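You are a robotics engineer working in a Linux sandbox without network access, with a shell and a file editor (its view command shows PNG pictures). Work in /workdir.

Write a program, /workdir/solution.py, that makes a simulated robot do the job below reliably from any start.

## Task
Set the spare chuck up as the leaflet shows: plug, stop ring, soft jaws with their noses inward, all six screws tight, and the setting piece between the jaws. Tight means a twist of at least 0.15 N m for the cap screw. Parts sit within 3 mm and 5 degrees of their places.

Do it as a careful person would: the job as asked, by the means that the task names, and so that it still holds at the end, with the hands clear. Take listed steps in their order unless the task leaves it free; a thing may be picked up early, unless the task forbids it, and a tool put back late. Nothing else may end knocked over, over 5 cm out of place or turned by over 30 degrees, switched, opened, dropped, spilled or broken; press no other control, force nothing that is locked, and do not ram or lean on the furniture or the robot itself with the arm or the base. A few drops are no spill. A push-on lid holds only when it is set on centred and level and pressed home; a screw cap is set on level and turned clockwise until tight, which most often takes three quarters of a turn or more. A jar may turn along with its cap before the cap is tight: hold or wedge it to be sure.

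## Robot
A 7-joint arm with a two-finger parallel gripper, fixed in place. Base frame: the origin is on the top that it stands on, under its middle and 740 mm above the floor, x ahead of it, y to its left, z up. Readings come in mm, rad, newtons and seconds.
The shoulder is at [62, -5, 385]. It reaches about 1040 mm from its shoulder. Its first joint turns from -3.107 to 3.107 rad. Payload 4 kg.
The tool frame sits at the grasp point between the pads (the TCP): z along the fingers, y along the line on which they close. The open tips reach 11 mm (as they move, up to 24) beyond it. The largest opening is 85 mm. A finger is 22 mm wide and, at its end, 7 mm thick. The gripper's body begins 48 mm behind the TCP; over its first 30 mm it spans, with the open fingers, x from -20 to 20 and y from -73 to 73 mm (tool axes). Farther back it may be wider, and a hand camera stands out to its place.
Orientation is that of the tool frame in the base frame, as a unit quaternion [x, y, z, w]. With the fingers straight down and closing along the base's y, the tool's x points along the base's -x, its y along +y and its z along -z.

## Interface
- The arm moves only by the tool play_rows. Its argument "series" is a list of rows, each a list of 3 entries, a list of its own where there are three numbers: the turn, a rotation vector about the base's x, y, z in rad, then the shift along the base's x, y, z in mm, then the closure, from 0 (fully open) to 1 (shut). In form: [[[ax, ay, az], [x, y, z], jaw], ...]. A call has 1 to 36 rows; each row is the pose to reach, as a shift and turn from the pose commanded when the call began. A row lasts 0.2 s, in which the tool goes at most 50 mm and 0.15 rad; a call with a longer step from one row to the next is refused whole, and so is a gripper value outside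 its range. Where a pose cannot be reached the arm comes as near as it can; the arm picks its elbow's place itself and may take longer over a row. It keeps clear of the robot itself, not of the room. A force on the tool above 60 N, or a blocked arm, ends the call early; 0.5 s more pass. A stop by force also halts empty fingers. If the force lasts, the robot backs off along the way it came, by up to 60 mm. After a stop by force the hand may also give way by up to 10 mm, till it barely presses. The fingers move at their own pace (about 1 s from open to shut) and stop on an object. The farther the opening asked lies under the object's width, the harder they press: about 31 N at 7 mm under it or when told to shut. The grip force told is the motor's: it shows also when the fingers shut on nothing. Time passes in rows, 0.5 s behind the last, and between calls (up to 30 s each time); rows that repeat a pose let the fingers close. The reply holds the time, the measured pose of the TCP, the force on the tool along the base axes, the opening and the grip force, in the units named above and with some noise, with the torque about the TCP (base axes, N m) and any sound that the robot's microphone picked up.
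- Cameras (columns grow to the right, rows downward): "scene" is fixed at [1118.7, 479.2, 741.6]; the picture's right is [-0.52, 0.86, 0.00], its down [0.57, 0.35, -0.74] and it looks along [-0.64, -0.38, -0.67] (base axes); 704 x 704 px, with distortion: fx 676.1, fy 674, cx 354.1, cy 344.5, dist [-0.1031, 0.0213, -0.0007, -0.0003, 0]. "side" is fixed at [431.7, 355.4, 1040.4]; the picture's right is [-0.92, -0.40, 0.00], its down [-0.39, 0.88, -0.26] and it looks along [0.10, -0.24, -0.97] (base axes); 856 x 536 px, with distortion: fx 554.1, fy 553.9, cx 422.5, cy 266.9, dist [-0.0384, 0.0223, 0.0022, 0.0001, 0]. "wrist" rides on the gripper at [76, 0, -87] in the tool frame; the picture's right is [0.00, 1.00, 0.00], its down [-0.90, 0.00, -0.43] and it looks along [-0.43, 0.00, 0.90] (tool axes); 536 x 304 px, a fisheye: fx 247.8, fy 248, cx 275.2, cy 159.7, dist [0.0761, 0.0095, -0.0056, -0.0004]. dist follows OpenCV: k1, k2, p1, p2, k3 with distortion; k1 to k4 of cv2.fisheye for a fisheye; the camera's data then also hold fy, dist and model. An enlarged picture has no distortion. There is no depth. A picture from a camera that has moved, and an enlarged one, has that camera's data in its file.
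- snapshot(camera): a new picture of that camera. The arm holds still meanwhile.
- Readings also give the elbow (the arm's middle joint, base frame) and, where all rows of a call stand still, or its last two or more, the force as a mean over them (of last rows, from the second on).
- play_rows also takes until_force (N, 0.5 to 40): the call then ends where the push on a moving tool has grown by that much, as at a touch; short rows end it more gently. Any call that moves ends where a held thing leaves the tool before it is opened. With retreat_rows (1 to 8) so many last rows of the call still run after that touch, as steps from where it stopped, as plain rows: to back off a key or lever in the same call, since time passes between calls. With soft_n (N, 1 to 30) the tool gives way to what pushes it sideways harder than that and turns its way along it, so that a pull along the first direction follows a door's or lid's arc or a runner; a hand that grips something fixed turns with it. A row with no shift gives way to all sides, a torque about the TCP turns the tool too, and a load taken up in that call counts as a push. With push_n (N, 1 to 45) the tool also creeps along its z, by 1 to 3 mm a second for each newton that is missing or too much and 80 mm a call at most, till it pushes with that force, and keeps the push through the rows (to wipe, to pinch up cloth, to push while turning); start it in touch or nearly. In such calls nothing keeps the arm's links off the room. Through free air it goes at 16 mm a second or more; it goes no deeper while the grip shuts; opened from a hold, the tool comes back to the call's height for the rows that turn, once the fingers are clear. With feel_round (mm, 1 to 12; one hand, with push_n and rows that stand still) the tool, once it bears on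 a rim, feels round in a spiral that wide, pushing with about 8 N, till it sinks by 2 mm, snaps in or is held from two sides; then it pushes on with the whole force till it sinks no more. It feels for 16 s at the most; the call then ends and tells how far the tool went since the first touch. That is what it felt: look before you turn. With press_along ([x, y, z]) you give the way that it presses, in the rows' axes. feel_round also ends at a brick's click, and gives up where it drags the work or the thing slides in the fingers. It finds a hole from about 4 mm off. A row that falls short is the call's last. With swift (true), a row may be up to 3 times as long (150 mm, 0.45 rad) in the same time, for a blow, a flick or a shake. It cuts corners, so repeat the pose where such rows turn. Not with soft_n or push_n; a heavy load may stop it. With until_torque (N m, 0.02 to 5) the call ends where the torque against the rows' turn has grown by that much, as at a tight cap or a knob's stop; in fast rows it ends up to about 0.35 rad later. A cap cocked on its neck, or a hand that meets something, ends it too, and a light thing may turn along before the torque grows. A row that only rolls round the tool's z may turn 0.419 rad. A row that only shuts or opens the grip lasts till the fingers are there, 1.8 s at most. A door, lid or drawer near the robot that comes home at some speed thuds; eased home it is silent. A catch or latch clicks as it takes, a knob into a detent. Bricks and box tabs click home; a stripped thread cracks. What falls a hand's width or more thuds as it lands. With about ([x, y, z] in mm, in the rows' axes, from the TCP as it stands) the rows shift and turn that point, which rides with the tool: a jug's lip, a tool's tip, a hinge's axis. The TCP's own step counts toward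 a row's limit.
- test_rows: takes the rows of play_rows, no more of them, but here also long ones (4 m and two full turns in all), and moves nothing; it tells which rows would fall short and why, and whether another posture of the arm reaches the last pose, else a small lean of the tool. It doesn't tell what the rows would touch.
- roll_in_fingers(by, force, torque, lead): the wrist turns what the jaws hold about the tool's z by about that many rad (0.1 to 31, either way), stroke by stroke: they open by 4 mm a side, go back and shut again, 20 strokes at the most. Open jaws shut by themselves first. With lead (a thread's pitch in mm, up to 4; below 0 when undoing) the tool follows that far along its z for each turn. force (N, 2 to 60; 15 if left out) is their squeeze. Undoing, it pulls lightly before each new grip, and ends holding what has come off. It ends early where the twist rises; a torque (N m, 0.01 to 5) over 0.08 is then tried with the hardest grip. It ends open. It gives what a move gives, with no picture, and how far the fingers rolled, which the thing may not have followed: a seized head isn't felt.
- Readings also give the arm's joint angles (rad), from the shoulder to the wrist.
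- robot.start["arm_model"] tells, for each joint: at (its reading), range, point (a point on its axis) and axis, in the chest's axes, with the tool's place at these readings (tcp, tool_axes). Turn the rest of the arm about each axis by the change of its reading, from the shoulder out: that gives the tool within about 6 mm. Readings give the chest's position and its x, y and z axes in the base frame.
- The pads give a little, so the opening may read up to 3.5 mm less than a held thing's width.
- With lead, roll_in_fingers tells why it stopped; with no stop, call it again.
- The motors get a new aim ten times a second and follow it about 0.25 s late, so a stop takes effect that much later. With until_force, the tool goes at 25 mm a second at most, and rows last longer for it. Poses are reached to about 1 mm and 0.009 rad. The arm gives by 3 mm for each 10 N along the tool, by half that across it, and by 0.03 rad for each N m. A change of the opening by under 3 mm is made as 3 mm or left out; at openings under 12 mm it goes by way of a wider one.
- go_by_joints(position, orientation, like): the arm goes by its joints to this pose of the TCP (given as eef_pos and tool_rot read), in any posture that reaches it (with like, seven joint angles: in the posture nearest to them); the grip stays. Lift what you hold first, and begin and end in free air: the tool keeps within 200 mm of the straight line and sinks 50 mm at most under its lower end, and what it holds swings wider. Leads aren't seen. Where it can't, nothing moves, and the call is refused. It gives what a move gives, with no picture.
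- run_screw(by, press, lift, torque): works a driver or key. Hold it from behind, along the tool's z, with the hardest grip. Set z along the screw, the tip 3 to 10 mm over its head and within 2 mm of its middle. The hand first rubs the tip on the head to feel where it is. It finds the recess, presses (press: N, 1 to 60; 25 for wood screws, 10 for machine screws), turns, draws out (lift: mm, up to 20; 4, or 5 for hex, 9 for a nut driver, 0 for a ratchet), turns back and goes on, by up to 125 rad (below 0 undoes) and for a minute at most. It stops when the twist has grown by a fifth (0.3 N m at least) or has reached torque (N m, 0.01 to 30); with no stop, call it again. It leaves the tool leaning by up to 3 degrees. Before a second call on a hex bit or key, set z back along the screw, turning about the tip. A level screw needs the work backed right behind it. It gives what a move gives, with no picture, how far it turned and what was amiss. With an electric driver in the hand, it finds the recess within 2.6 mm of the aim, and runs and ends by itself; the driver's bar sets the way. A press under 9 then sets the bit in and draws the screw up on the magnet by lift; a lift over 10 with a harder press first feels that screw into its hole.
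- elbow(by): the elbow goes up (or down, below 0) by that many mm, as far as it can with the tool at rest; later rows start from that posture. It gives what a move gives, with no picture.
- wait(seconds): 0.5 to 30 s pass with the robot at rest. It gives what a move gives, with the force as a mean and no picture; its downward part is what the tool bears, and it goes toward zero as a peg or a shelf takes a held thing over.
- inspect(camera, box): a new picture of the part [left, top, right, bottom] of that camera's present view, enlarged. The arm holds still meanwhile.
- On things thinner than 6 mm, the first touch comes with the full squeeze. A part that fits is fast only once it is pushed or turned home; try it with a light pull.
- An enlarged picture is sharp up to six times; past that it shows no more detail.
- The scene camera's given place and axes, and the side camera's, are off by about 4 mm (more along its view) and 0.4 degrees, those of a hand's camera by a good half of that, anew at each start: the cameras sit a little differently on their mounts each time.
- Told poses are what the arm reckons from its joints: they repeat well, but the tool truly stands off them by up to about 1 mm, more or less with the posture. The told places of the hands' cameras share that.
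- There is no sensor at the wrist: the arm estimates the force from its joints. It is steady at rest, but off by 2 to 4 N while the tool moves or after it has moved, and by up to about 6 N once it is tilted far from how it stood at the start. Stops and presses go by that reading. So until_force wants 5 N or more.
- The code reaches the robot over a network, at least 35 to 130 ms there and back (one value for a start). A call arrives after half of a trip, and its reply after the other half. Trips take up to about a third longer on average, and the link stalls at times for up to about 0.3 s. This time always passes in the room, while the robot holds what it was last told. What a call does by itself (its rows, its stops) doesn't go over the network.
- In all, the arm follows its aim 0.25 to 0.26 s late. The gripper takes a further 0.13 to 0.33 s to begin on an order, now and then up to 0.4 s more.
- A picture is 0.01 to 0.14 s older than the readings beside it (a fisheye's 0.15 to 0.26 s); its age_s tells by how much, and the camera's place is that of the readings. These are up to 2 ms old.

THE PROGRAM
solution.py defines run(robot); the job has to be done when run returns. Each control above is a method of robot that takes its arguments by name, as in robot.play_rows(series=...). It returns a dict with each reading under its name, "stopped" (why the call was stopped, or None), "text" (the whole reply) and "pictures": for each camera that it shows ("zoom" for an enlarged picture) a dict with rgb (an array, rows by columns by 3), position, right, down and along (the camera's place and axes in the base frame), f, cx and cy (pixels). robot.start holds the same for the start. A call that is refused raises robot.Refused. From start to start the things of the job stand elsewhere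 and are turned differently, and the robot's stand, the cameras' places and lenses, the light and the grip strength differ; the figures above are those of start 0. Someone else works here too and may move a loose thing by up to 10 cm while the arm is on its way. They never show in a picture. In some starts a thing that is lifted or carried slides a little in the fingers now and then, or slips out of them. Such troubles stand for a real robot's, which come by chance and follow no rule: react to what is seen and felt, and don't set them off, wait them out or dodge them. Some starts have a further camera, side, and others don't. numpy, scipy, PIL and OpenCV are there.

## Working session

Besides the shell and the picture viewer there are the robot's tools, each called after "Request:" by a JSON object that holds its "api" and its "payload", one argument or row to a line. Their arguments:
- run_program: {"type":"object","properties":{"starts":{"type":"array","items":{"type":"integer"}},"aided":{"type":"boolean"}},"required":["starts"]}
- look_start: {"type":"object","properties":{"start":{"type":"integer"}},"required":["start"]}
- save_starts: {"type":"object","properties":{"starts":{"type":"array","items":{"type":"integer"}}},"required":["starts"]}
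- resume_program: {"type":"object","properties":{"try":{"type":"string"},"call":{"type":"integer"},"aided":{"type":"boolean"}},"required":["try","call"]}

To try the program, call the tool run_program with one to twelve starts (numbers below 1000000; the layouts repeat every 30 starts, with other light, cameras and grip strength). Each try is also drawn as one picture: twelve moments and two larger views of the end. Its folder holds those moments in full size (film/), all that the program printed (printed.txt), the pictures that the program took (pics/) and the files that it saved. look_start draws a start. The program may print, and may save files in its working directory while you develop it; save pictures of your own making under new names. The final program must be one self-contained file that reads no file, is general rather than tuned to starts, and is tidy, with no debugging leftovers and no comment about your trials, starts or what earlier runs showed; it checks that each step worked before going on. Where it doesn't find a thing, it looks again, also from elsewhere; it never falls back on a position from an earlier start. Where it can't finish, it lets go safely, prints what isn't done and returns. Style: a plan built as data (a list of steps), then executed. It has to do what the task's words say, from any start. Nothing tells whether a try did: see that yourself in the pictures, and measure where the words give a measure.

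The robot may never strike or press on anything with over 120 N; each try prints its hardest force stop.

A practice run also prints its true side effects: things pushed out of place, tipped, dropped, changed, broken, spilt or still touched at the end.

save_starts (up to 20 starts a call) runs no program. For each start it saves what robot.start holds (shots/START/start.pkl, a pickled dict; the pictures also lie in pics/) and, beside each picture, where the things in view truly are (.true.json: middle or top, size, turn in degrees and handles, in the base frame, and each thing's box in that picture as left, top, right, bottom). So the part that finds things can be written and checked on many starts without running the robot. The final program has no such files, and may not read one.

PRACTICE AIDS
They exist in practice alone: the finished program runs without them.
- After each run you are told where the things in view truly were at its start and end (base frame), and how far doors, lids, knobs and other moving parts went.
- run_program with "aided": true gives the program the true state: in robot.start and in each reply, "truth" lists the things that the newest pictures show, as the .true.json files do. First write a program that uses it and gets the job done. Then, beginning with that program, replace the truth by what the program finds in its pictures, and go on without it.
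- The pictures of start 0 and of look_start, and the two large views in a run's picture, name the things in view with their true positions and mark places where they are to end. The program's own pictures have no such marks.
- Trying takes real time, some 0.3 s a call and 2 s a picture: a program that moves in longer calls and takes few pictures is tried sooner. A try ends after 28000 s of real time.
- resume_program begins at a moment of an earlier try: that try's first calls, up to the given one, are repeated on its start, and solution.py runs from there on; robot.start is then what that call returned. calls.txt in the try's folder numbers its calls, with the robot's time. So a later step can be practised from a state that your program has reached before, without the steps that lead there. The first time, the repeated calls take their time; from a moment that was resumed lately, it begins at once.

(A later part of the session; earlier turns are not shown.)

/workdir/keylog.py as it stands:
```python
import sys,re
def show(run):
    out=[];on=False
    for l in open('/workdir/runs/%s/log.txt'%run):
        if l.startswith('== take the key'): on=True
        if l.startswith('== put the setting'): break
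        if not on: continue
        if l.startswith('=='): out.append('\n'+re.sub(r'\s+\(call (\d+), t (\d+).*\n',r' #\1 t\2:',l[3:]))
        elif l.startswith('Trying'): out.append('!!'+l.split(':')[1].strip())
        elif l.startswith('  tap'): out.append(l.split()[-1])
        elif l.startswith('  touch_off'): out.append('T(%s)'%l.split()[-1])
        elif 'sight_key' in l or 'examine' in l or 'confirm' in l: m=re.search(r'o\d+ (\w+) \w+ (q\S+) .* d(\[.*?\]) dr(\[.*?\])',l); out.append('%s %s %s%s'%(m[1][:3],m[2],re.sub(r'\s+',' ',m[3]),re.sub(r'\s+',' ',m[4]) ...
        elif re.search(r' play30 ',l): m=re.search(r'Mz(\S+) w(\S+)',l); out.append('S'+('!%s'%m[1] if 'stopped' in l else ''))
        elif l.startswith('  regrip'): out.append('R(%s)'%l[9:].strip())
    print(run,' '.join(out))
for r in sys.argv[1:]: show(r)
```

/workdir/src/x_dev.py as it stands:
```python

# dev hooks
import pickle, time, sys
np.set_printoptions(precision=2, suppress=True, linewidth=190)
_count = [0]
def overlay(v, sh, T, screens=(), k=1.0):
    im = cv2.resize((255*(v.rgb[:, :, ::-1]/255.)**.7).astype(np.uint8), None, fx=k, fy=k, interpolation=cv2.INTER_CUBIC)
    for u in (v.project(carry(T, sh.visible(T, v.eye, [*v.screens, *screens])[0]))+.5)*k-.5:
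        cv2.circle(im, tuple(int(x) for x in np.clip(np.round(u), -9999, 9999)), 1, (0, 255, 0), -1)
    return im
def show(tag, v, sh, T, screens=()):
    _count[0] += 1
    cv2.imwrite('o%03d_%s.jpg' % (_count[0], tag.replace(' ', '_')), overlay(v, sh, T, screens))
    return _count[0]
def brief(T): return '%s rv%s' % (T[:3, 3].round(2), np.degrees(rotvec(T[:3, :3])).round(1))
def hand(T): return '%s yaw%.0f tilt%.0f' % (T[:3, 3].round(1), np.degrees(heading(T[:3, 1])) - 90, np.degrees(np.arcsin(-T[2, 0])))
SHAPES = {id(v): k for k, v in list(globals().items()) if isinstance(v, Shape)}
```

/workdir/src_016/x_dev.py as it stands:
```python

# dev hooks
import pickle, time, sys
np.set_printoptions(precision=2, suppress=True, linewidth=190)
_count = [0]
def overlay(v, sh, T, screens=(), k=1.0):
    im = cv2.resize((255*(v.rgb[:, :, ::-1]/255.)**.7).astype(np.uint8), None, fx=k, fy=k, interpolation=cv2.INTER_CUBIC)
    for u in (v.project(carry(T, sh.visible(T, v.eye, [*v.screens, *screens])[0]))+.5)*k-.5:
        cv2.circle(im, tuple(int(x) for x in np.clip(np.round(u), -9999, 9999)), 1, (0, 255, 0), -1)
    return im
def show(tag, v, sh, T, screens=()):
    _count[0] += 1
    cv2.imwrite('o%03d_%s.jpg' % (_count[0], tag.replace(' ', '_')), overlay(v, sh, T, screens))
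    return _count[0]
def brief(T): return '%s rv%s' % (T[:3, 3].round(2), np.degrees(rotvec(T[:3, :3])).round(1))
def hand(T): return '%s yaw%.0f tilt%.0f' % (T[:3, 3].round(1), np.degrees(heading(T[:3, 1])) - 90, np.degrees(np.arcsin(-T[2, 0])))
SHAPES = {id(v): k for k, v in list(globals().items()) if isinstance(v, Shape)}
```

Request:
{"api": "run_program", "payload": {
  "starts": [1,3,6,15,16,19,21,22]
}}

```text
start 1: the program ran to its end; ended at 1541 s after 664 calls; force stops 0; side effects: none; picture: runs/025_start1/film.png
truly, at the start (base frame, mm): bore plug middle [873.0, 65.0, 15.0], turned -63.0 degrees; stop ring middle [784.0, -107.0, 8.0], turned -15.0 degrees; setting piece middle [206.0, -95.0, 20.0], turned -38.0 degrees; soft jaw middle [719.0, 101.0, 14.0], turned 28.0 degrees; soft jaw middle [676.0, 10.0, 14.0], turned 166.0 degrees; soft jaw middle [702.0, -116.0, 14.0], turned -5.0 degrees; cap screw middle [337.0, 133.0, 23.0], turned 0.0 degrees; cap screw middle [305.0, 133.0, 23.0], turned 0.0 degrees; cap screw middle [273.0, 133.0, 23.0], turned 0.0 degrees; cap screw middle [337.0, 97.0, 23.0], turned 0.0 degrees; cap screw middle [305.0, 97.0, 23.0], turned 0.0 degrees; cap screw middle [273.0, 97.0, 23.0], turned 0.0 degrees; leaflet middle [562.0, -273.0, 133.0], turned -175.0 degrees; t-handle hex key middle [320.0, -50.0, 64.0], turned 180.0 degrees; jaw blank carton middle [60.0, -355.0, 42.0], turned 175.0 degrees
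truly, at the end (base frame, mm): bore plug middle [520.0, -10.0, 69.0], turned 96.0 degrees; stop ring middle [520.0, -10.0, 78.0], turned -40.0 degrees; setting piece middle [519.0, -11.0, 106.0], turned 7.0 degrees; soft jaw middle [570.0, 19.0, 93.0], turned 30.0 degrees; soft jaw middle [470.0, 19.0, 93.0], turned 150.0 degrees; soft jaw middle [520.0, -68.0, 93.0], turned -90.0 degrees; cap screw middle [520.0, -84.0, 89.0], turned 178.0 degrees; cap screw middle [456.0, 27.0, 89.0], turned -178.0 degrees; cap screw middle [584.0, 27.0, 89.0], turned -172.0 degrees; cap screw middle [520.0, -56.0, 89.0], turned -166.0 degrees; cap screw middle [480.0, 13.0, 89.0], turned 170.0 degrees; cap screw middle [560.0, 13.0, 89.0], turned 167.0 degrees; t-handle hex key middle [320.0, -50.0, 64.0], turned -179.0 degrees; leaflet middle [562.0, -273.0, 133.0], turned -175.0 degrees
The chuck is set up.

start 3: the program ran to its end; ended at 1719 s after 715 calls; force stops 0; side effects: none; picture: runs/025_start3/film.png
truly, at the start (base frame, mm): bore plug middle [208.0, -250.0, 15.0], turned 175.0 degrees; stop ring middle [175.0, -19.0, 8.0], turned 30.0 degrees; setting piece middle [840.0, -76.0, 20.0], turned 154.0 degrees; soft jaw middle [283.0, -213.0, 14.0], turned 179.0 degrees; soft jaw middle [366.0, -248.0, 14.0], turned 18.0 degrees; soft jaw middle [322.0, 7.0, 14.0], turned -150.0 degrees; cap screw middle [663.0, -233.0, 23.0], turned 180.0 degrees; cap screw middle [695.0, -233.0, 23.0], turned 180.0 degrees; cap screw middle [727.0, -233.0, 23.0], turned 180.0 degrees; cap screw middle [663.0, -197.0, 23.0], turned 180.0 degrees; cap screw middle [695.0, -197.0, 23.0], turned 180.0 degrees; cap screw middle [727.0, -197.0,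 23.0], turned 180.0 degrees
truly, at the end (base frame, mm): bore plug middle [480.0, -90.0, 69.0], turned -142.0 degrees; stop ring middle [480.0, -90.0, 78.0], turned 15.0 degrees; setting piece middle [480.0, -90.0, 106.0], turned -70.0 degrees; soft jaw middle [480.0, -32.0, 93.0], turned 90.0 degrees; soft jaw middle [530.0, -120.0, 93.0], turned -30.0 degrees; soft jaw middle [430.0, -119.0, 93.0], turned -150.0 degrees; cap screw middle [520.0, -113.0, 89.0], turned -11.0 degrees; cap screw middle [480.0, -44.0, 89.0], turned 28.0 degrees; cap screw middle [440.0, -113.0, 89.0], turned -4.0 degrees; cap screw middle [544.0, -127.0, 89.0], turned 11.0 degrees; cap screw middle [480.0, -16.0, 89.0], turned 11.0 degrees; cap screw middle [416.0, -127.0, 89.0], turned 12.0 degrees; t-handle hex key middle [680.0, -50.0, 64.0], turned 0.0 degrees; leaflet middle [518.0, 160.0, 133.0], turned -4.0 degrees
Trying to tighten screw 3: the key slipped out of the fingers.
The chuck is set up.

start 6: the program ran to its end; ended at 2124 s after 953 calls; force stops 0; side effects: none; picture: runs/025_start6/film.png
truly, at the start (base frame, mm): bore plug middle [866.0, 82.0, 15.0], turned -11.0 degrees; stop ring middle [836.0, -82.0, 8.0], turned 117.0 degrees; setting piece middle [163.0, -102.0, 20.0], turned -23.0 degrees; soft jaw middle [586.0, 170.0, 14.0], turned -11.0 degrees; soft jaw middle [736.0, 106.0, 14.0], turned -180.0 degrees; soft jaw middle [739.0, -24.0, 14.0], turned 30.0 degrees; cap screw middle [337.0, 133.0, 23.0], turned 0.0 degrees; cap screw middle [305.0, 133.0, 23.0], turned 0.0 degrees; cap screw middle [273.0, 133.0, 23.0], turned 0.0 degrees; cap screw middle [337.0, 97.0, 23.0], turned 0.0 degrees; cap screw middle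 [305.0, 97.0, 23.0], turned 0.0 degrees; cap screw middle [273.0, 97.0, 23.0], turned 0.0 degrees; t-handle hex key middle [320.0, -50.0, 64.0], turned 180.0 degrees
truly, at the end (base frame, mm): bore plug middle [520.0, -10.0, 69.0], turned 145.0 degrees; stop ring middle [520.0, -10.0, 78.0], turned 86.0 degrees; setting piece middle [520.0, -10.0, 106.0], turned 7.0 degrees; soft jaw middle [470.0, 19.0, 93.0], turned 150.0 degrees; soft jaw middle [570.0, 19.0, 93.0], turned 30.0 degrees; soft jaw middle [520.0, -68.0, 93.0], turned -90.0 degrees; cap screw middle [520.0, -84.0, 89.0], turned 168.0 degrees; cap screw middle [456.0, 27.0, 89.0], turned -170.0 degrees; cap screw middle [584.0, 27.0, 89.0], turned 177.0 degrees; cap screw middle [520.0, -56.0, 89.0], turned -178.0 degrees; cap screw middle [480.0, 13.0, 89.0], turned -173.0 degrees; cap screw middle [560.0, 13.0, 89.0], turned 172.0 degrees; t-handle hex key middle [321.0, -51.0, 64.0], turned -180.0 degrees; leaflet middle [443.0, -256.0, 133.0], turned 167.0 degrees
Trying to set soft jaw 1, nose inward: the soft jaw slipped out of the fingers.
Trying to set soft jaw 1, nose inward: the soft jaw slipped out of the fingers.
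Trying to set soft jaw 1, nose inward: the soft jaw slipped out of the fingers.
Trying to put in screw 2: the screw slipped out of the fingers.
Trying to tighten screw 2: the key slipped out of the fingers.
The chuck is set up.

start 15: the program ran to its end; ended at 1444 s after 699 calls; force stops 0; side effects: none; picture: runs/025_start15/film.png
truly, at the start (base frame, mm): bore plug middle [565.0, 663.0, 15.0], turned 143.0 degrees; stop ring middle [706.0, 450.0, 8.0], turned 86.0 degrees; setting piece middle [255.0, 56.0, 20.0], turned 75.0 degrees; soft jaw middle [438.0, 576.0, 14.0], turned -109.0 degrees; soft jaw middle [541.0, 396.0, 14.0], turned 135.0 degrees; soft jaw middle [648.0, 363.0, 14.0], turned -69.0 degrees; cap screw middle [180.0, 297.0, 23.0], turned 45.0 degrees; cap screw middle [157.0, 274.0, 23.0], turned 45.0 degrees; cap screw middle [134.0, 252.0, 23.0], turned 45.0 degrees; cap screw middle [205.0, 271.0, 23.0], turned 45.0 degrees; cap screw middle [182.0, 249.0, 23.0], turned 45.0 degrees; cap screw middle [160.0, 226.0, 23.0], turned 45.0 degrees; t-handle hex key middle [297.0, 155.0, 64.0], turned -135.0 degrees
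truly, at the end (base frame, mm): bore plug middle [410.0, 325.0, 69.0], turned -55.0 degrees; stop ring middle [410.0, 325.0, 78.0], turned -31.0 degrees; setting piece middle [255.0, 56.0, 20.0], turned 75.0 degrees; soft jaw middle [451.0, 284.0, 93.0], turned -45.0 degrees; soft jaw middle [354.0, 310.0, 93.0], turned -165.0 degrees; soft jaw middle [425.0, 381.0, 93.0], turned 75.0 degrees; cap screw middle [339.0, 306.0, 89.0], turned -127.0 degrees; cap screw middle [429.0, 397.0, 89.0], turned -126.0 degrees; cap screw middle [463.0, 273.0, 89.0], turned -126.0 degrees; cap screw middle [366.0, 313.0, 89.0], turned -129.0 degrees; cap screw middle [422.0, 370.0, 89.0], turned -109.0 degrees; cap screw middle [443.0, 293.0, 89.0], turned -126.0 degrees; t-handle hex key middle [296.0, 155.0, 64.0], turned -135.0 degrees
Trying to put the setting piece between the jaws: the robot refused go_by_joints: it found no way there; nothi
Trying to put the setting piece between the jaws: the robot refused go_by_joints: it found no way there; nothi
Trying to put the setting piece between the jaws: the robot refused go_by_joints: it found no way there; nothi
Trying to put the setting piece between the jaws: the robot refused go_by_joints: it found no way there; nothi
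Trying to put the setting piece between the jaws: the robot refused go_by_joints: it found no way there; nothi
Trying to put the setting piece between the jaws: the robot refused go_by_joints: it found no way there; nothi
Trying to put the setting piece between the jaws: the robot refused go_by_joints: it found no way there; nothi
Trying to put the setting piece between the jaws: the robot refused go_by_joints: it found no way there; nothi
Trying to put the setting piece between the jaws: the robot refused go_by_joints: it found no way there; nothi
Trying to put the setting piece between the jaws: the robot refused go_by_joints: it found no way there; nothi
Not done: put the setting piece between the jaws; take the hand clear

start 16: the program ran to its end; ended at 1702 s after 737 calls; force stops 0; side effects: none; picture: runs/025_start16/film.png
truly, at the start (base frame, mm): bore plug middle [835.0, 144.0, 15.0], turned -5.0 degrees; stop ring middle [869.0, -41.0, 8.0], turned 31.0 degrees; setting piece middle [185.0, -106.0, 20.0], turned -29.0 degrees; soft jaw middle [690.0, 175.0, 14.0], turned -1.0 degrees; soft jaw middle [719.0, 32.0, 14.0], turned -3.0 degrees; soft jaw middle [751.0, -76.0, 14.0], turned 10.0 degrees; cap screw middle [337.0, 133.0, 23.0], turned 0.0 degrees; cap screw middle [305.0, 133.0, 23.0], turned 0.0 degrees; cap screw middle [273.0, 133.0, 23.0], turned 0.0 degrees; cap screw middle [337.0, 97.0, 23.0], turned 0.0 degrees; cap screw middle [305.0, 97.0, 23.0], turned 0.0 degrees; cap screw middle [273.0, 97.0, 23.0], turned 0.0 degrees; t-handle hex key middle [320.0, -50.0, 64.0], turned 180.0 degrees
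truly, at the end (base frame, mm): bore plug middle [520.0, -10.0, 69.0], turned 178.0 degrees; stop ring middle [520.0, -10.0, 78.0], turned -140.0 degrees; setting piece middle [520.0, -9.0, 106.0], turned 27.0 degrees; soft jaw middle [570.0, 19.0, 93.0], turned 30.0 degrees; soft jaw middle [520.0, -68.0, 93.0], turned -90.0 degrees; soft jaw middle [469.0, 19.0, 93.0], turned 150.0 degrees; cap screw middle [520.0, -84.0, 89.0], turned 147.0 degrees; cap screw middle [456.0, 27.0, 89.0], turned -173.0 degrees; cap screw middle [584.0, 27.0, 89.0], turned -167.0 degrees; cap screw middle [520.0, -56.0, 89.0], turned -165.0 degrees; cap screw middle [480.0, 13.0, 89.0], turned -171.0 degrees; cap screw middle [560.0, 13.0, 89.0], turned 169.0 degrees; t-handle hex key middle [320.0, -49.0, 64.0], turned 0.0 degrees; leaflet middle [513.0, -239.0, 133.0], turned -173.0 degrees
Trying to put the plug in the bore: the fingers did not get hold of the plug.
Trying to tighten screw 1: the key slipped out of the fingers.
The chuck is set up.

start 19: the program ran to its end; ended at 1401 s after 599 calls; force stops 0; side effects: none; picture: runs/025_start19/film.png
truly, at the start (base frame, mm): bore plug middle [835.0, 65.0, 15.0], turned 22.0 degrees; stop ring middle [877.0, -22.0, 8.0], turned -5.0 degrees; setting piece middle [174.0, 55.0, 20.0], turned -32.0 degrees; soft jaw middle [736.0, 155.0, 14.0], turned 18.0 degrees; soft jaw middle [683.0, 50.0, 14.0], turned -145.0 degrees; soft jaw middle [678.0, -27.0, 14.0], turned 134.0 degrees; cap screw middle [337.0, 133.0, 23.0], turned 0.0 degrees; cap screw middle [305.0, 133.0, 23.0], turned 0.0 degrees; cap screw middle [273.0, 133.0, 23.0], turned 0.0 degrees; cap screw middle [337.0, 97.0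, 23.0], turned 0.0 degrees; cap screw middle [305.0, 97.0, 23.0], turned 0.0 degrees; cap screw middle [273.0, 97.0, 23.0], turned 0.0 degrees
truly, at the end (base frame, mm): bore plug middle [520.0, -10.0, 69.0], turned 18.0 degrees; stop ring middle [520.0, -10.0, 78.0], turned -169.0 degrees; setting piece middle [520.0, -10.0, 106.0], turned -10.0 degrees; soft jaw middle [470.0, 19.0, 93.0], turned 150.0 degrees; soft jaw middle [570.0, 19.0, 93.0], turned 30.0 degrees; soft jaw middle [520.0, -68.0, 93.0], turned -90.0 degrees; cap screw middle [520.0, -84.0, 89.0], turned 160.0 degrees; cap screw middle [456.0, 27.0, 89.0], turned 166.0 degrees; cap screw middle [584.0, 27.0, 89.0], turned 174.0 degrees; cap screw middle [520.0, -56.0, 89.0], turned 176.0 degrees; cap screw middle [480.0, 13.0, 89.0], turned 175.0 degrees; cap screw middle [560.0, 13.0, 89.0], turned 173.0 degrees; t-handle hex key middle [320.0, -50.0, 64.0], turned -180.0 degrees; leaflet middle [603.0, -272.0, 133.0], turned 173.0 degrees
The chuck is set up.

start 21: the program ran to its end; ended at 1306 s after 527 calls; force stops 0; side effects: none; picture: runs/025_start21/film.png
truly, at the start (base frame, mm): bore plug middle [798.0, 90.0, 15.0], turned 27.0 degrees; stop ring middle [838.0, -125.0, 8.0], turned -168.0 degrees; setting piece middle [205.0, -33.0, 20.0], turned -32.0 degrees; soft jaw middle [658.0, 122.0, 14.0], turned 97.0 degrees; soft jaw middle [689.0, -3.0, 14.0], turned 177.0 degrees; soft jaw middle [730.0, -77.0, 14.0], turned -38.0 degrees; cap screw middle [337.0, 133.0, 23.0], turned 0.0 degrees; cap screw middle [305.0, 133.0, 23.0], turned 0.0 degrees; cap screw middle [273.0, 133.0, 23.0], turned 0.0 degrees; cap screw middle [337.0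, 97.0, 23.0], turned 0.0 degrees; cap screw middle [305.0, 97.0, 23.0], turned 0.0 degrees; cap screw middle [273.0, 97.0, 23.0], turned 0.0 degrees; t-handle hex key middle [320.0, -50.0, 64.0], turned 180.0 degrees
truly, at the end (base frame, mm): bore plug middle [520.0, -10.0, 69.0], turned 28.0 degrees; stop ring middle [520.0, -10.0, 78.0], turned 28.0 degrees; setting piece middle [520.0, -10.0, 106.0], turned 43.0 degrees; soft jaw middle [470.0, 19.0, 93.0], turned 150.0 degrees; soft jaw middle [570.0, 19.0, 93.0], turned 30.0 degrees; soft jaw middle [520.0, -68.0, 93.0], turned -90.0 degrees; cap screw middle [520.0, -84.0, 89.0], turned 174.0 degrees; cap screw middle [456.0, 27.0, 89.0], turned -167.0 degrees; cap screw middle [584.0, 27.0, 89.0], turned -160.0 degrees; cap screw middle [520.0, -56.0, 89.0], turned -164.0 degrees; cap screw middle [480.0, 13.0, 89.0], turned -166.0 degrees; cap screw middle [560.0, 13.0, 89.0], turned 178.0 degrees; t-handle hex key middle [319.0, -51.0, 64.0], turned -180.0 degrees; leaflet middle [539.0, -303.0, 133.0], turned 169.0 degrees
The chuck is set up.

start 22: the program ran to its end; ended at 1616 s after 689 calls; force stops 0; side effects: none; picture: runs/025_start22/film.png
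truly, at the start (base frame, mm): bore plug middle [864.0, 77.0, 15.0], turned -140.0 degrees; stop ring middle [870.0, -63.0, 8.0], turned -37.0 degrees; setting piece middle [220.0, -1.0, 20.0], turned -3.0 degrees; soft jaw middle [733.0, 119.0, 14.0], turned 23.0 degrees; soft jaw middle [726.0, 40.0, 14.0], turned 62.0 degrees; soft jaw middle [745.0, -58.0, 14.0], turned -142.0 degrees; cap screw middle [337.0, 133.0, 23.0], turned 0.0 degrees; cap screw middle [305.0, 133.0, 23.0], turned 0.0 degrees; cap screw middle [273.0, 133.0, 23.0], turned 0.0 degrees; cap screw middle [337.0, 97.0, 23.0], turned 0.0 degrees; cap screw middle [305.0, 97.0, 23.0], turned 0.0 degrees; cap screw middle [273.0, 97.0, 23.0], turned 0.0 degrees; leaflet middle [429.0, -262.0, 133.0], turned 174.0 degrees; t-handle hex key middle [320.0, -50.0, 64.0], turned 180.0 degrees
truly, at the end (base frame, mm): bore plug middle [520.0, -10.0, 69.0], turned -144.0 degrees; stop ring middle [520.0, -10.0, 78.0], turned -178.0 degrees; setting piece middle [520.0, -10.0, 106.0], turned 25.0 degrees; soft jaw middle [520.0, -68.0, 93.0], turned -90.0 degrees; soft jaw middle [570.0, 19.0, 93.0], turned 30.0 degrees; soft jaw middle [470.0, 19.0, 93.0], turned 150.0 degrees; cap screw middle [520.0, -84.0, 89.0], turned 158.0 degrees; cap screw middle [456.0, 27.0, 89.0], turned -173.0 degrees; cap screw middle [584.0, 27.0, 89.0], turned -170.0 degrees; cap screw middle [520.0, -56.0, 89.0], turned 171.0 degrees; cap screw middle [480.0, 13.0, 89.0], turned -159.0 degrees; cap screw middle [560.0, 13.0, 89.0], turned -178.0 degrees; t-handle hex key middle [320.0, -50.0, 64.0], turned -179.0 degrees; leaflet middle [429.0, -262.0, 133.0], turned 174.0 degrees
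Trying to put the stop ring on the plug: the stop ring slipped out of the fingers.
Trying to set soft jaw 2, nose inward: the soft jaw slipped out of the fingers.
The chuck is set up.
```

```bash
cd /workdir; python3 keylog.py 025_start3 025_start6 025_start16 | sed -E 's/(sig|exa|con) (q[0-9.]+) \[[^]]*\]\[([^]]*)\]/\1/g; s/ S -?0\.[0-9]/ S/g' | cut -c1-420; for r in 3 6 16; do grep -B7 "key slipped" runs/025_start$r/log.txt | sed -E 's/ +/ /g; s/q3,7\[[^]]*\]//' | cut -c1-150; done
```

```text
025_start3 
take the key #208 t324: exa sig sig 
tighten screw 1 #221 t351: T(2.4) 3.2 3.2 3.4 3.2 3.1 -0.6 S S 4.2 T(3.9) 0.4 S S S S S!0.05 
tighten screw 2 #272 t515: T(6.6) 2.9 3.4 3.0 4.0 3.3 3.3 2.5 -0.5 S R(z119.2) exa sig sig T(4.5) 0.1 S S S S 3.2 T(3.4) -0.3 S 6.5 T(5.9) 0.6 S!0.28 
tighten screw 3 #358 t750: T(0.2) 3.2 -0.2 S R(z122.2) exa sig sig !!the key slipped out of the fingers. 
tighten screw 3 #390 t826: exa exa R(z108.3) exa sig sig T(2.6) 3.4 -0.2 S S S 4.6 T(4.1) 0.5 S 3.4 T(3.3) 0.1 S 2.7 T(2.8) 0.1 S R(z118.5) exa sig sig T(2.5) 3.1 0.0 S!0.12 
tighten screw 4 #526 t1172: T(-0.2) -0.2 S S S S S S S!0.15 
tighten screw 5 #561 t1298: T(0.1) 3.3 3.4 3.4 3.4 -0.2 S 2.4 T(2.4) -0.0 S S 3.4 T(3.7) -0.2 S 2.7 T(2.7) -0.1 S S S!0.06 
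tighten screw 6 #621 t1470: T(2.8) 3.6 -0.1 S R(z119.6) exa sig sig T(2.6) 3.3 -0.3 S S S S S S!-0.01 
put the key back in its stand #687 t1665: con
025_start6 
take the key #410 t698: exa sig sig 
tighten screw 1 #423 t722: T(0.0) 8.5 T(5.5) 3.3 3.2 -0.5 S S S 2.8 T(3.5) -0.6 S S S S!0.16 
tighten screw 2 #473 t881: T(-0.1) 3.1 3.5 3.4 -0.3 S S S S S 4.4 T(3.7) 3.8 4.4 5.5 5.1 0.4 S R(z120.6) exa sig sig !!the key slipped out of the fingers. 
tighten screw 2 #542 t1070: exa R(z108.0) exa sig sig T(5.2) 3.7 3.6 0.3 S 3.4 T(3.1) 0.4 S!0.06 
tighten screw 3 #604 t1223: T(0.2) 3.4 3.4 3.3 3.2 3.2 -0.5 S S S S S S S!-0.09 
tighten screw 4 #649 t1364: T(0.2) 3.3 3.3 3.4 3.0 3.2 -0.4 S S S S S S 3.9 T(3.7) 0.2 S R(z120.6) exa sig sig T(-0.3) 3.9 3.9 3.7 3.6 3.7 0.1 S!0.17 
tighten screw 5 #739 t1605: T(4.3) 3.2 3.4 3.6 3.3 -0.3 S S S S S S S!-0.03 
tighten screw 6 #782 t1742: T(0.3) 3.5 3.3 3.3 3.1 3.0 -0.4 S 4.1 T(3.6) 0.8 S 3.5 T(3.2) 0.2 S R(z119.7) exa sig sig T(-0.0) 3.5 3.6 3.5 3.5 3.4 -0.0 S 3.2 T(3.3) 4.3 4.2 4.0 4.1 7.9 T(4.2) 3.7 3.5 -0.0 S 2.1 T(2.0) -0.1 S R(z118.0) exa sig sig T(0.1) 0.2 S S!0.08 
put the key back in its stand #927 t2088: con
025_start16 
take the key #224 t371: exa sig sig 
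tighten screw 1 #237 t397: !!the key slipped out of the fingers. 
tighten screw 1 #240 t403: exa R(z106.6) exa sig sig T(2.2) 3.3 3.3 3.1 -0.3 S S S S 5.1 T(4.7) 0.5 S 2.7 T(2.5) 0.1 S R(z117.5) exa sig sig T(3.7) 3.7 3.8 3.5 0.0 S 4.5 T(4.1) 0.5 S!0.05 
tighten screw 2 #366 t702: T(5.8) 3.2 3.5 3.5 3.5 -0.2 S R(z121.9) exa sig sig T(-0.2) 3.3 3.5 3.5 3.6 -0.2 S 2.6 T(2.4) 0.1 S 2.6 T(2.6) 3.2 6.8 T(3.2) 0.1 S S S S!0.09 
tighten screw 3 #460 t941: T(4.2) 4.4 4.5 4.2 4.5 -0.4 S R(z120.4) exa sig sig T(-0.3) 3.7 3.8 4.0 4.0 0.1 S 3.0 T(2.9) 0.2 S S S 4.6 T(4.2) 0.5 S S 4.0 T(3.5) 0.7 S!-0.12 
tighten screw 4 #553 t1183: T(3.1) 3.3 3.6 3.3 3.4 0.0 S R(z121.7) exa sig sig T(-0.2) 3.2 3.4 3.4 3.3 -0.4 S S S S S S!0.06 
tighten screw 5 #629 t1387: T(-0.1) -0.5 S S S S S S S!-0.13 
tighten screw 6 #666 t1520: T(4.3) 3.4 3.2 3.2 -0.5 S S S S S S S!-0.20 
put the key back in its stand #709 t1660: con
 o050 sight_key KEY q0.77 at [680.68 -50.31 60.4 ] rv[ 0.4 -0.1 47.4] d[ 2. 0.01 -2.4 ] dr[ 0.4 0.3 -0.1] 
 #385 t815.8 go_b [679.1 -51.6 166.5] yaw48 tilt-0 e[ 0.2 0.2 -0. ] F[0.0, 1.6, 0.6] Mz0.14 w17.6 g42  
 #386 t816.9 wait [679. -51.6 166.5] yaw48 tilt-0 e[ 0.1 0.2 -0. ] F[0.0, 1.7, 0.7] Mz0.15 w17.6 g42  
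 o051 sight_key KEY q0.79 at [679.98 -50.29 60.05] rv[ 0.1 0.2 -132.3] d[-1.32 -0.02 -2.05] dr[-0.1 -0.3 -0.1] 
 #388 t823.2 go_b [611.6 -64.4 198.9] yaw-237 tilt0 e[170.2 4.6 -37.4] F[0.0, 1.9, 3.6] Mz-0.04 w0.0 g34  the held thing left the tool; the commanded 
 #389 t824.3 wait [611.5 -64.3 198.8] yaw-237 tilt0 e[-0.1 0.1 -0.1] F[0.3, 1.8, 3.4] Mz-0.05 w0.0 g34  
 #390 t825.8 play1 [611.6 -64.3 198.8] yaw-237 tilt0 e[ 0. 0.1 -0.1] F[0.2, 1.7, 3.4] Mz-0.05 w24.8 g0  
Trying to tighten screw 3: the key slipped out of the fingers.
 o116 sight_key KEY q0.82 at [321.16 -52.32 57.63] rv[-0.6 2.1 23.9] d[1.63 0.08 0.21] dr[-0.1 -2. 0.2] 
 #537 t1056.6 go_b [321.1 -51.5 166.7] yaw24 tilt-0 e[-0.2 0.1 0.4] F[1.7, -1.0, -1.0] Mz0.01 w18.0 g37  
 #538 t1057.7 wait [321. -51.5 166.7] yaw24 tilt-0 e[-0.3 0.1 0.4] F[1.7, -1.0, -1.0] Mz0.04 w18.0 g37  
 o117 sight_key KEY q0.82 at [325.45 -49.93 51.66] rv[ 1.4 0.1 -156.1] d[-3.63 -0.09 6.75] dr[ 0.1 -1. 0.2] 
 #540 t1067.8 go_b [381.2 49.1 164.4] yaw-129 tilt-1 e[ -8.2 -31.1 0.6] F[1.1, -1.3, -0.2] Mz0.06 w0.0 g30  the held thing left the tool; the commande
 #541 t1068.8 wait [381.1 49.2 164.5] yaw-129 tilt-1 e[-0.1 0.1 0.1] F[1.1, -1.3, -0.2] Mz0.04 w0.0 g29  ['heard: thud']
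 #542 t1070.0 play1 [381.2 49.2 164.4] yaw-129 tilt-1 e[0. 0.1 0. ] F[1.1, -1.2, -0.2] Mz0.07 w24.8 g0  
Trying to tighten screw 2: the key slipped out of the fingers.
 #235 t396.2 go_b [319.2 -49.7 165.6] yaw-55 tilt-0 e[-0. 0.1 -0.6] F[-0.1, -1.9, -1.2] Mz0.07 w17.6 g41  
 #236 t397.2 wait [319.2 -49.6 165.6] yaw-55 tilt-0 e[-0. 0.2 -0.6] F[-0.3, -1.9, -1.3] Mz0.06 w17.6 g42  
 o049 sight_key KEY q0.83 at [318.85 -49.2 57.26] rv[ 0.5 -0. 125.1] d[ 0.04 -0.02 0.14] dr[ 0.3 0.1 -0. ] 
== tighten screw 1 (call 237, t 397, wall 336)
 #238 t400.5 go_b [410.5 51.1 162.6] yaw-68 tilt0 e[ -34.8 -112.8 2.2] F[-0.7, -1.3, -0.5] Mz-0.03 w0.0 g34  the held thing left the tool; the command
 #239 t401.6 wait [410.2 49.8 162.7] yaw-68 tilt0 e[-0.3 -1.3 0.1] F[-0.8, -0.7, -0.6] Mz-0.10 w0.0 g34  ['heard: thud']
 #240 t402.9 play1 [410.2 49.8 162.7] yaw-68 tilt0 e[-0.3 -1.3 0.1] F[-0.7, -0.8, -0.5] Mz-0.11 w24.8 g0  
Trying to tighten screw 1: the key slipped out of the fingers.
```

```bash
cd /workdir && awk '/^== put the key back/{on=1} on' runs/025_start15/log.txt | sed -E 's/ +/ /g' | cut -c1-200 | head -36 | tail -28; grep -c refused runs/02[2-5]*/log.txt | grep -v ":0"
```

```text
== put the setting piece between the jaws (call 479, t 1205, wall 871)
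 #480 t1207.5 go_b [303.4 389.6 228.8] yaw-120 tilt-25 e[-0.3 0.1 -0.2] F[1.2, -0.3, 0.6] Mz0.19 w24.8 g0 q3,7[-0. 0.2] 
 #481 t1209.3 play1 [303.3 389.5 228.9] yaw-120 tilt-25 e[-0.4 -0. -0.1] F[1.2, 0.2, 0.4] Mz0.16 w85.0 g0 q3,7[-0. 0.2] 
 peaks PIECE_UP cpu0.1 []
 peaks TOPPLED0 cpu0.1 []
 #483 t1211.6 go_b [455.4 238.4 238.6] yaw-150 tilt-25 e[-0.4 0. -0.4] F[-0.2, 1.5, -0.1] Mz-0.11 w85.0 g0 q3,7[-0. -0.1] 
 #484 t1212.4 play1 [455.5 238.5 238.7] yaw-150 tilt-25 e[-0.3 0.1 -0.3] F[0.1, 0.6, 0.3] Mz0.03 w85.0 g0 q3,7[-0. -0.1] 
 peaks PIECE_UP cpu0.2 ['[610. 161. 76.] 0.34', '[547. 101. 95.] 0.25', '[619. 176. 64.] 0.18', '[625. 173. 76.] 0.17']
 peaks TOPPLED0 cpu0.1 ['[613. 167. 66.] 0.29', '[628. 176. 70.] 0.25', '[550. 98. 99.] 0.25', '[625. 173. 71.] 0.20']
 o049 level_fit PIECE q0.00 at [612.24 159.89 44. ] rv[0. 0. 0.9] d[ 1.84 -1.24 -0.42] dr[0. 0. 0.9] PIECE_UP<-PIECE_UP 0.34 cpu0.2
 o050 leaning_fit PIECE q0.24 at [587.21 155.92 72.31] rv[ -44.3 -27. -110.6] d[-16.88 7.06 22.36] dr[ -44.3 -27. -110.6] PIECE_UP<-PIECE_UP 0.34 cpu1.2
 o051 level_fit PIECE q0.00 at [544.82 109.66 63. ] rv[ 0. 0. -3.5] d[-2.58 8.52 0.08] dr[ 0. 0. -3.5] PIECE_UP<-PIECE_UP 0.25 cpu0.2
 o052 leaning_fit PIECE q0.26 at [537.2 124.45 119.93] rv[ 92.9 97.7 -46. ] d[-9.4 7.43 24.88] dr[ 92.9 97.7 -46. ] TOPPLED0<-PIECE_UP 0.25 cpu1.2
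 o053 level_fit PIECE q0.00 at [617.57 174.63 43. ] rv[0. 0. 0.6] d[-9.83 -3.24 -7.29] dr[-46.3 -81.2 47.2] PIECE_UP<-TOPPLED0 0.25 cpu0.2
 o054 leaning_fit PIECE q0.25 at [607.62 198.99 87.08] rv[ 50.6 82.3 -48.2] d[-10.77 3.29 15.82] dr[ 2.5 1.3 -3.2] TOPPLED0<-TOPPLED0 0.25 cpu1.2
 #489 t1219.7 go_b [422.9 510.6 228.7] yaw-120 tilt-25 e[-0.4 0.3 -0.3] F[1.0, 0.0, 0.3] Mz-0.06 w85.0 g0 q3,7[-0. 0.2] 
 #490 t1220.4 play1 [423.1 510.2 228.6] yaw-120 tilt-25 e[-0.2 -0.1 -0.4] F[1.1, 0.1, 0.3] Mz-0.06 w85.0 g0 q3,7[-0. 0.2] 
 peaks PIECE_UP cpu0.2 []
 peaks TOPPLED0 cpu0.1 []
 #492 t1222.9 go_b [575.7 359.4 229.1] yaw-150 tilt-25 e[0.3 0.2 0.1] F[-0.4, 0.8, 0.2] Mz0.01 w85.0 g0 q3,7[-0. -0.2] 
 #493 t1223.7 play1 [575.4 359.6 229. ] yaw-150 tilt-25 e[-0. 0.4 0. ] F[-0.5, 0.9, 0.2] Mz0.00 w85.0 g0 q3,7[-0. -0.2] 
 peaks PIECE_UP cpu0.1 ['[622. 174. 70.] 0.24', '[625. 177. 69.] 0.19', '[622. 177. 66.] 0.18']
 peaks TOPPLED0 cpu0.1 ['[622. 177. 61.] 0.26', '[625. 180. 60.] 0.24', '[625. 174. 70.] 0.17', '[619. 174. 62.] 0.17']
 o057 level_fit PIECE q0.00 at [617.84 171.29 34. ] rv[-0. 0. 3.3] d[-2.26 -6.15 -7.3 ] dr[ -9.2 -89.8 14.3] PIECE_UP<-TOPPLED0 0.26 cpu0.2
 o058 leaning_fit PIECE q0.38 at [604.67 182.46 60.61] rv[ -21.4 -2.2 -167.1] d[-10.48 6.04 18.66] dr[-130.9 3.9 -98.5] PIECE_UP<-TOPPLED0 0.26 cpu0.9
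 #496 t1229.0 go_b [309.2 385.7 226.1] yaw-165 tilt-15 e[ 0. -0. -0.3] F[1.4, 0.1, -0.6] Mz0.04 w85.0 g0 q3,7[ 0. -1.2] 
 #497 t1231.2 go_b [220.2 345.4 234.7] yaw-173 tilt-18 e[-0.2 0.3 0.1] F[1.5, 1.0, -0.3] Mz0.00 w85.0 g0 q3,7[ 0. -1.7] 
Trying to put the setting piece between the jaws: the robot refused go_by_joints: it found no way there; nothing moved.
runs/025_start15/log.txt:10
```

```bash
cd /workdir && wc -l src/* && cat build.sh
```

```text
   236 src/a_geometry.py
   127 src/b_things.py
   155 src/c_vision.py
   237 src/d_arm.py
   244 src/e_finding.py
   248 src/f_planning.py
   375 src/g_handling.py
   302 src/h_job.py
    17 src/x_dev.py
  1941 total
#!/bin/bash
# usage: build.sh dev ["SKIP=(...)"] | final
cd /workdir
case $1 in
 dev) (cat src/[a-w]_*.py src/x_dev.py; echo "$2"; cat hooks.py $3) > solution.py;;
 final) cat src/[a-w]_*.py > solution.py;;
esac
python3 -m py_compile solution.py && wc -l solution.py
```

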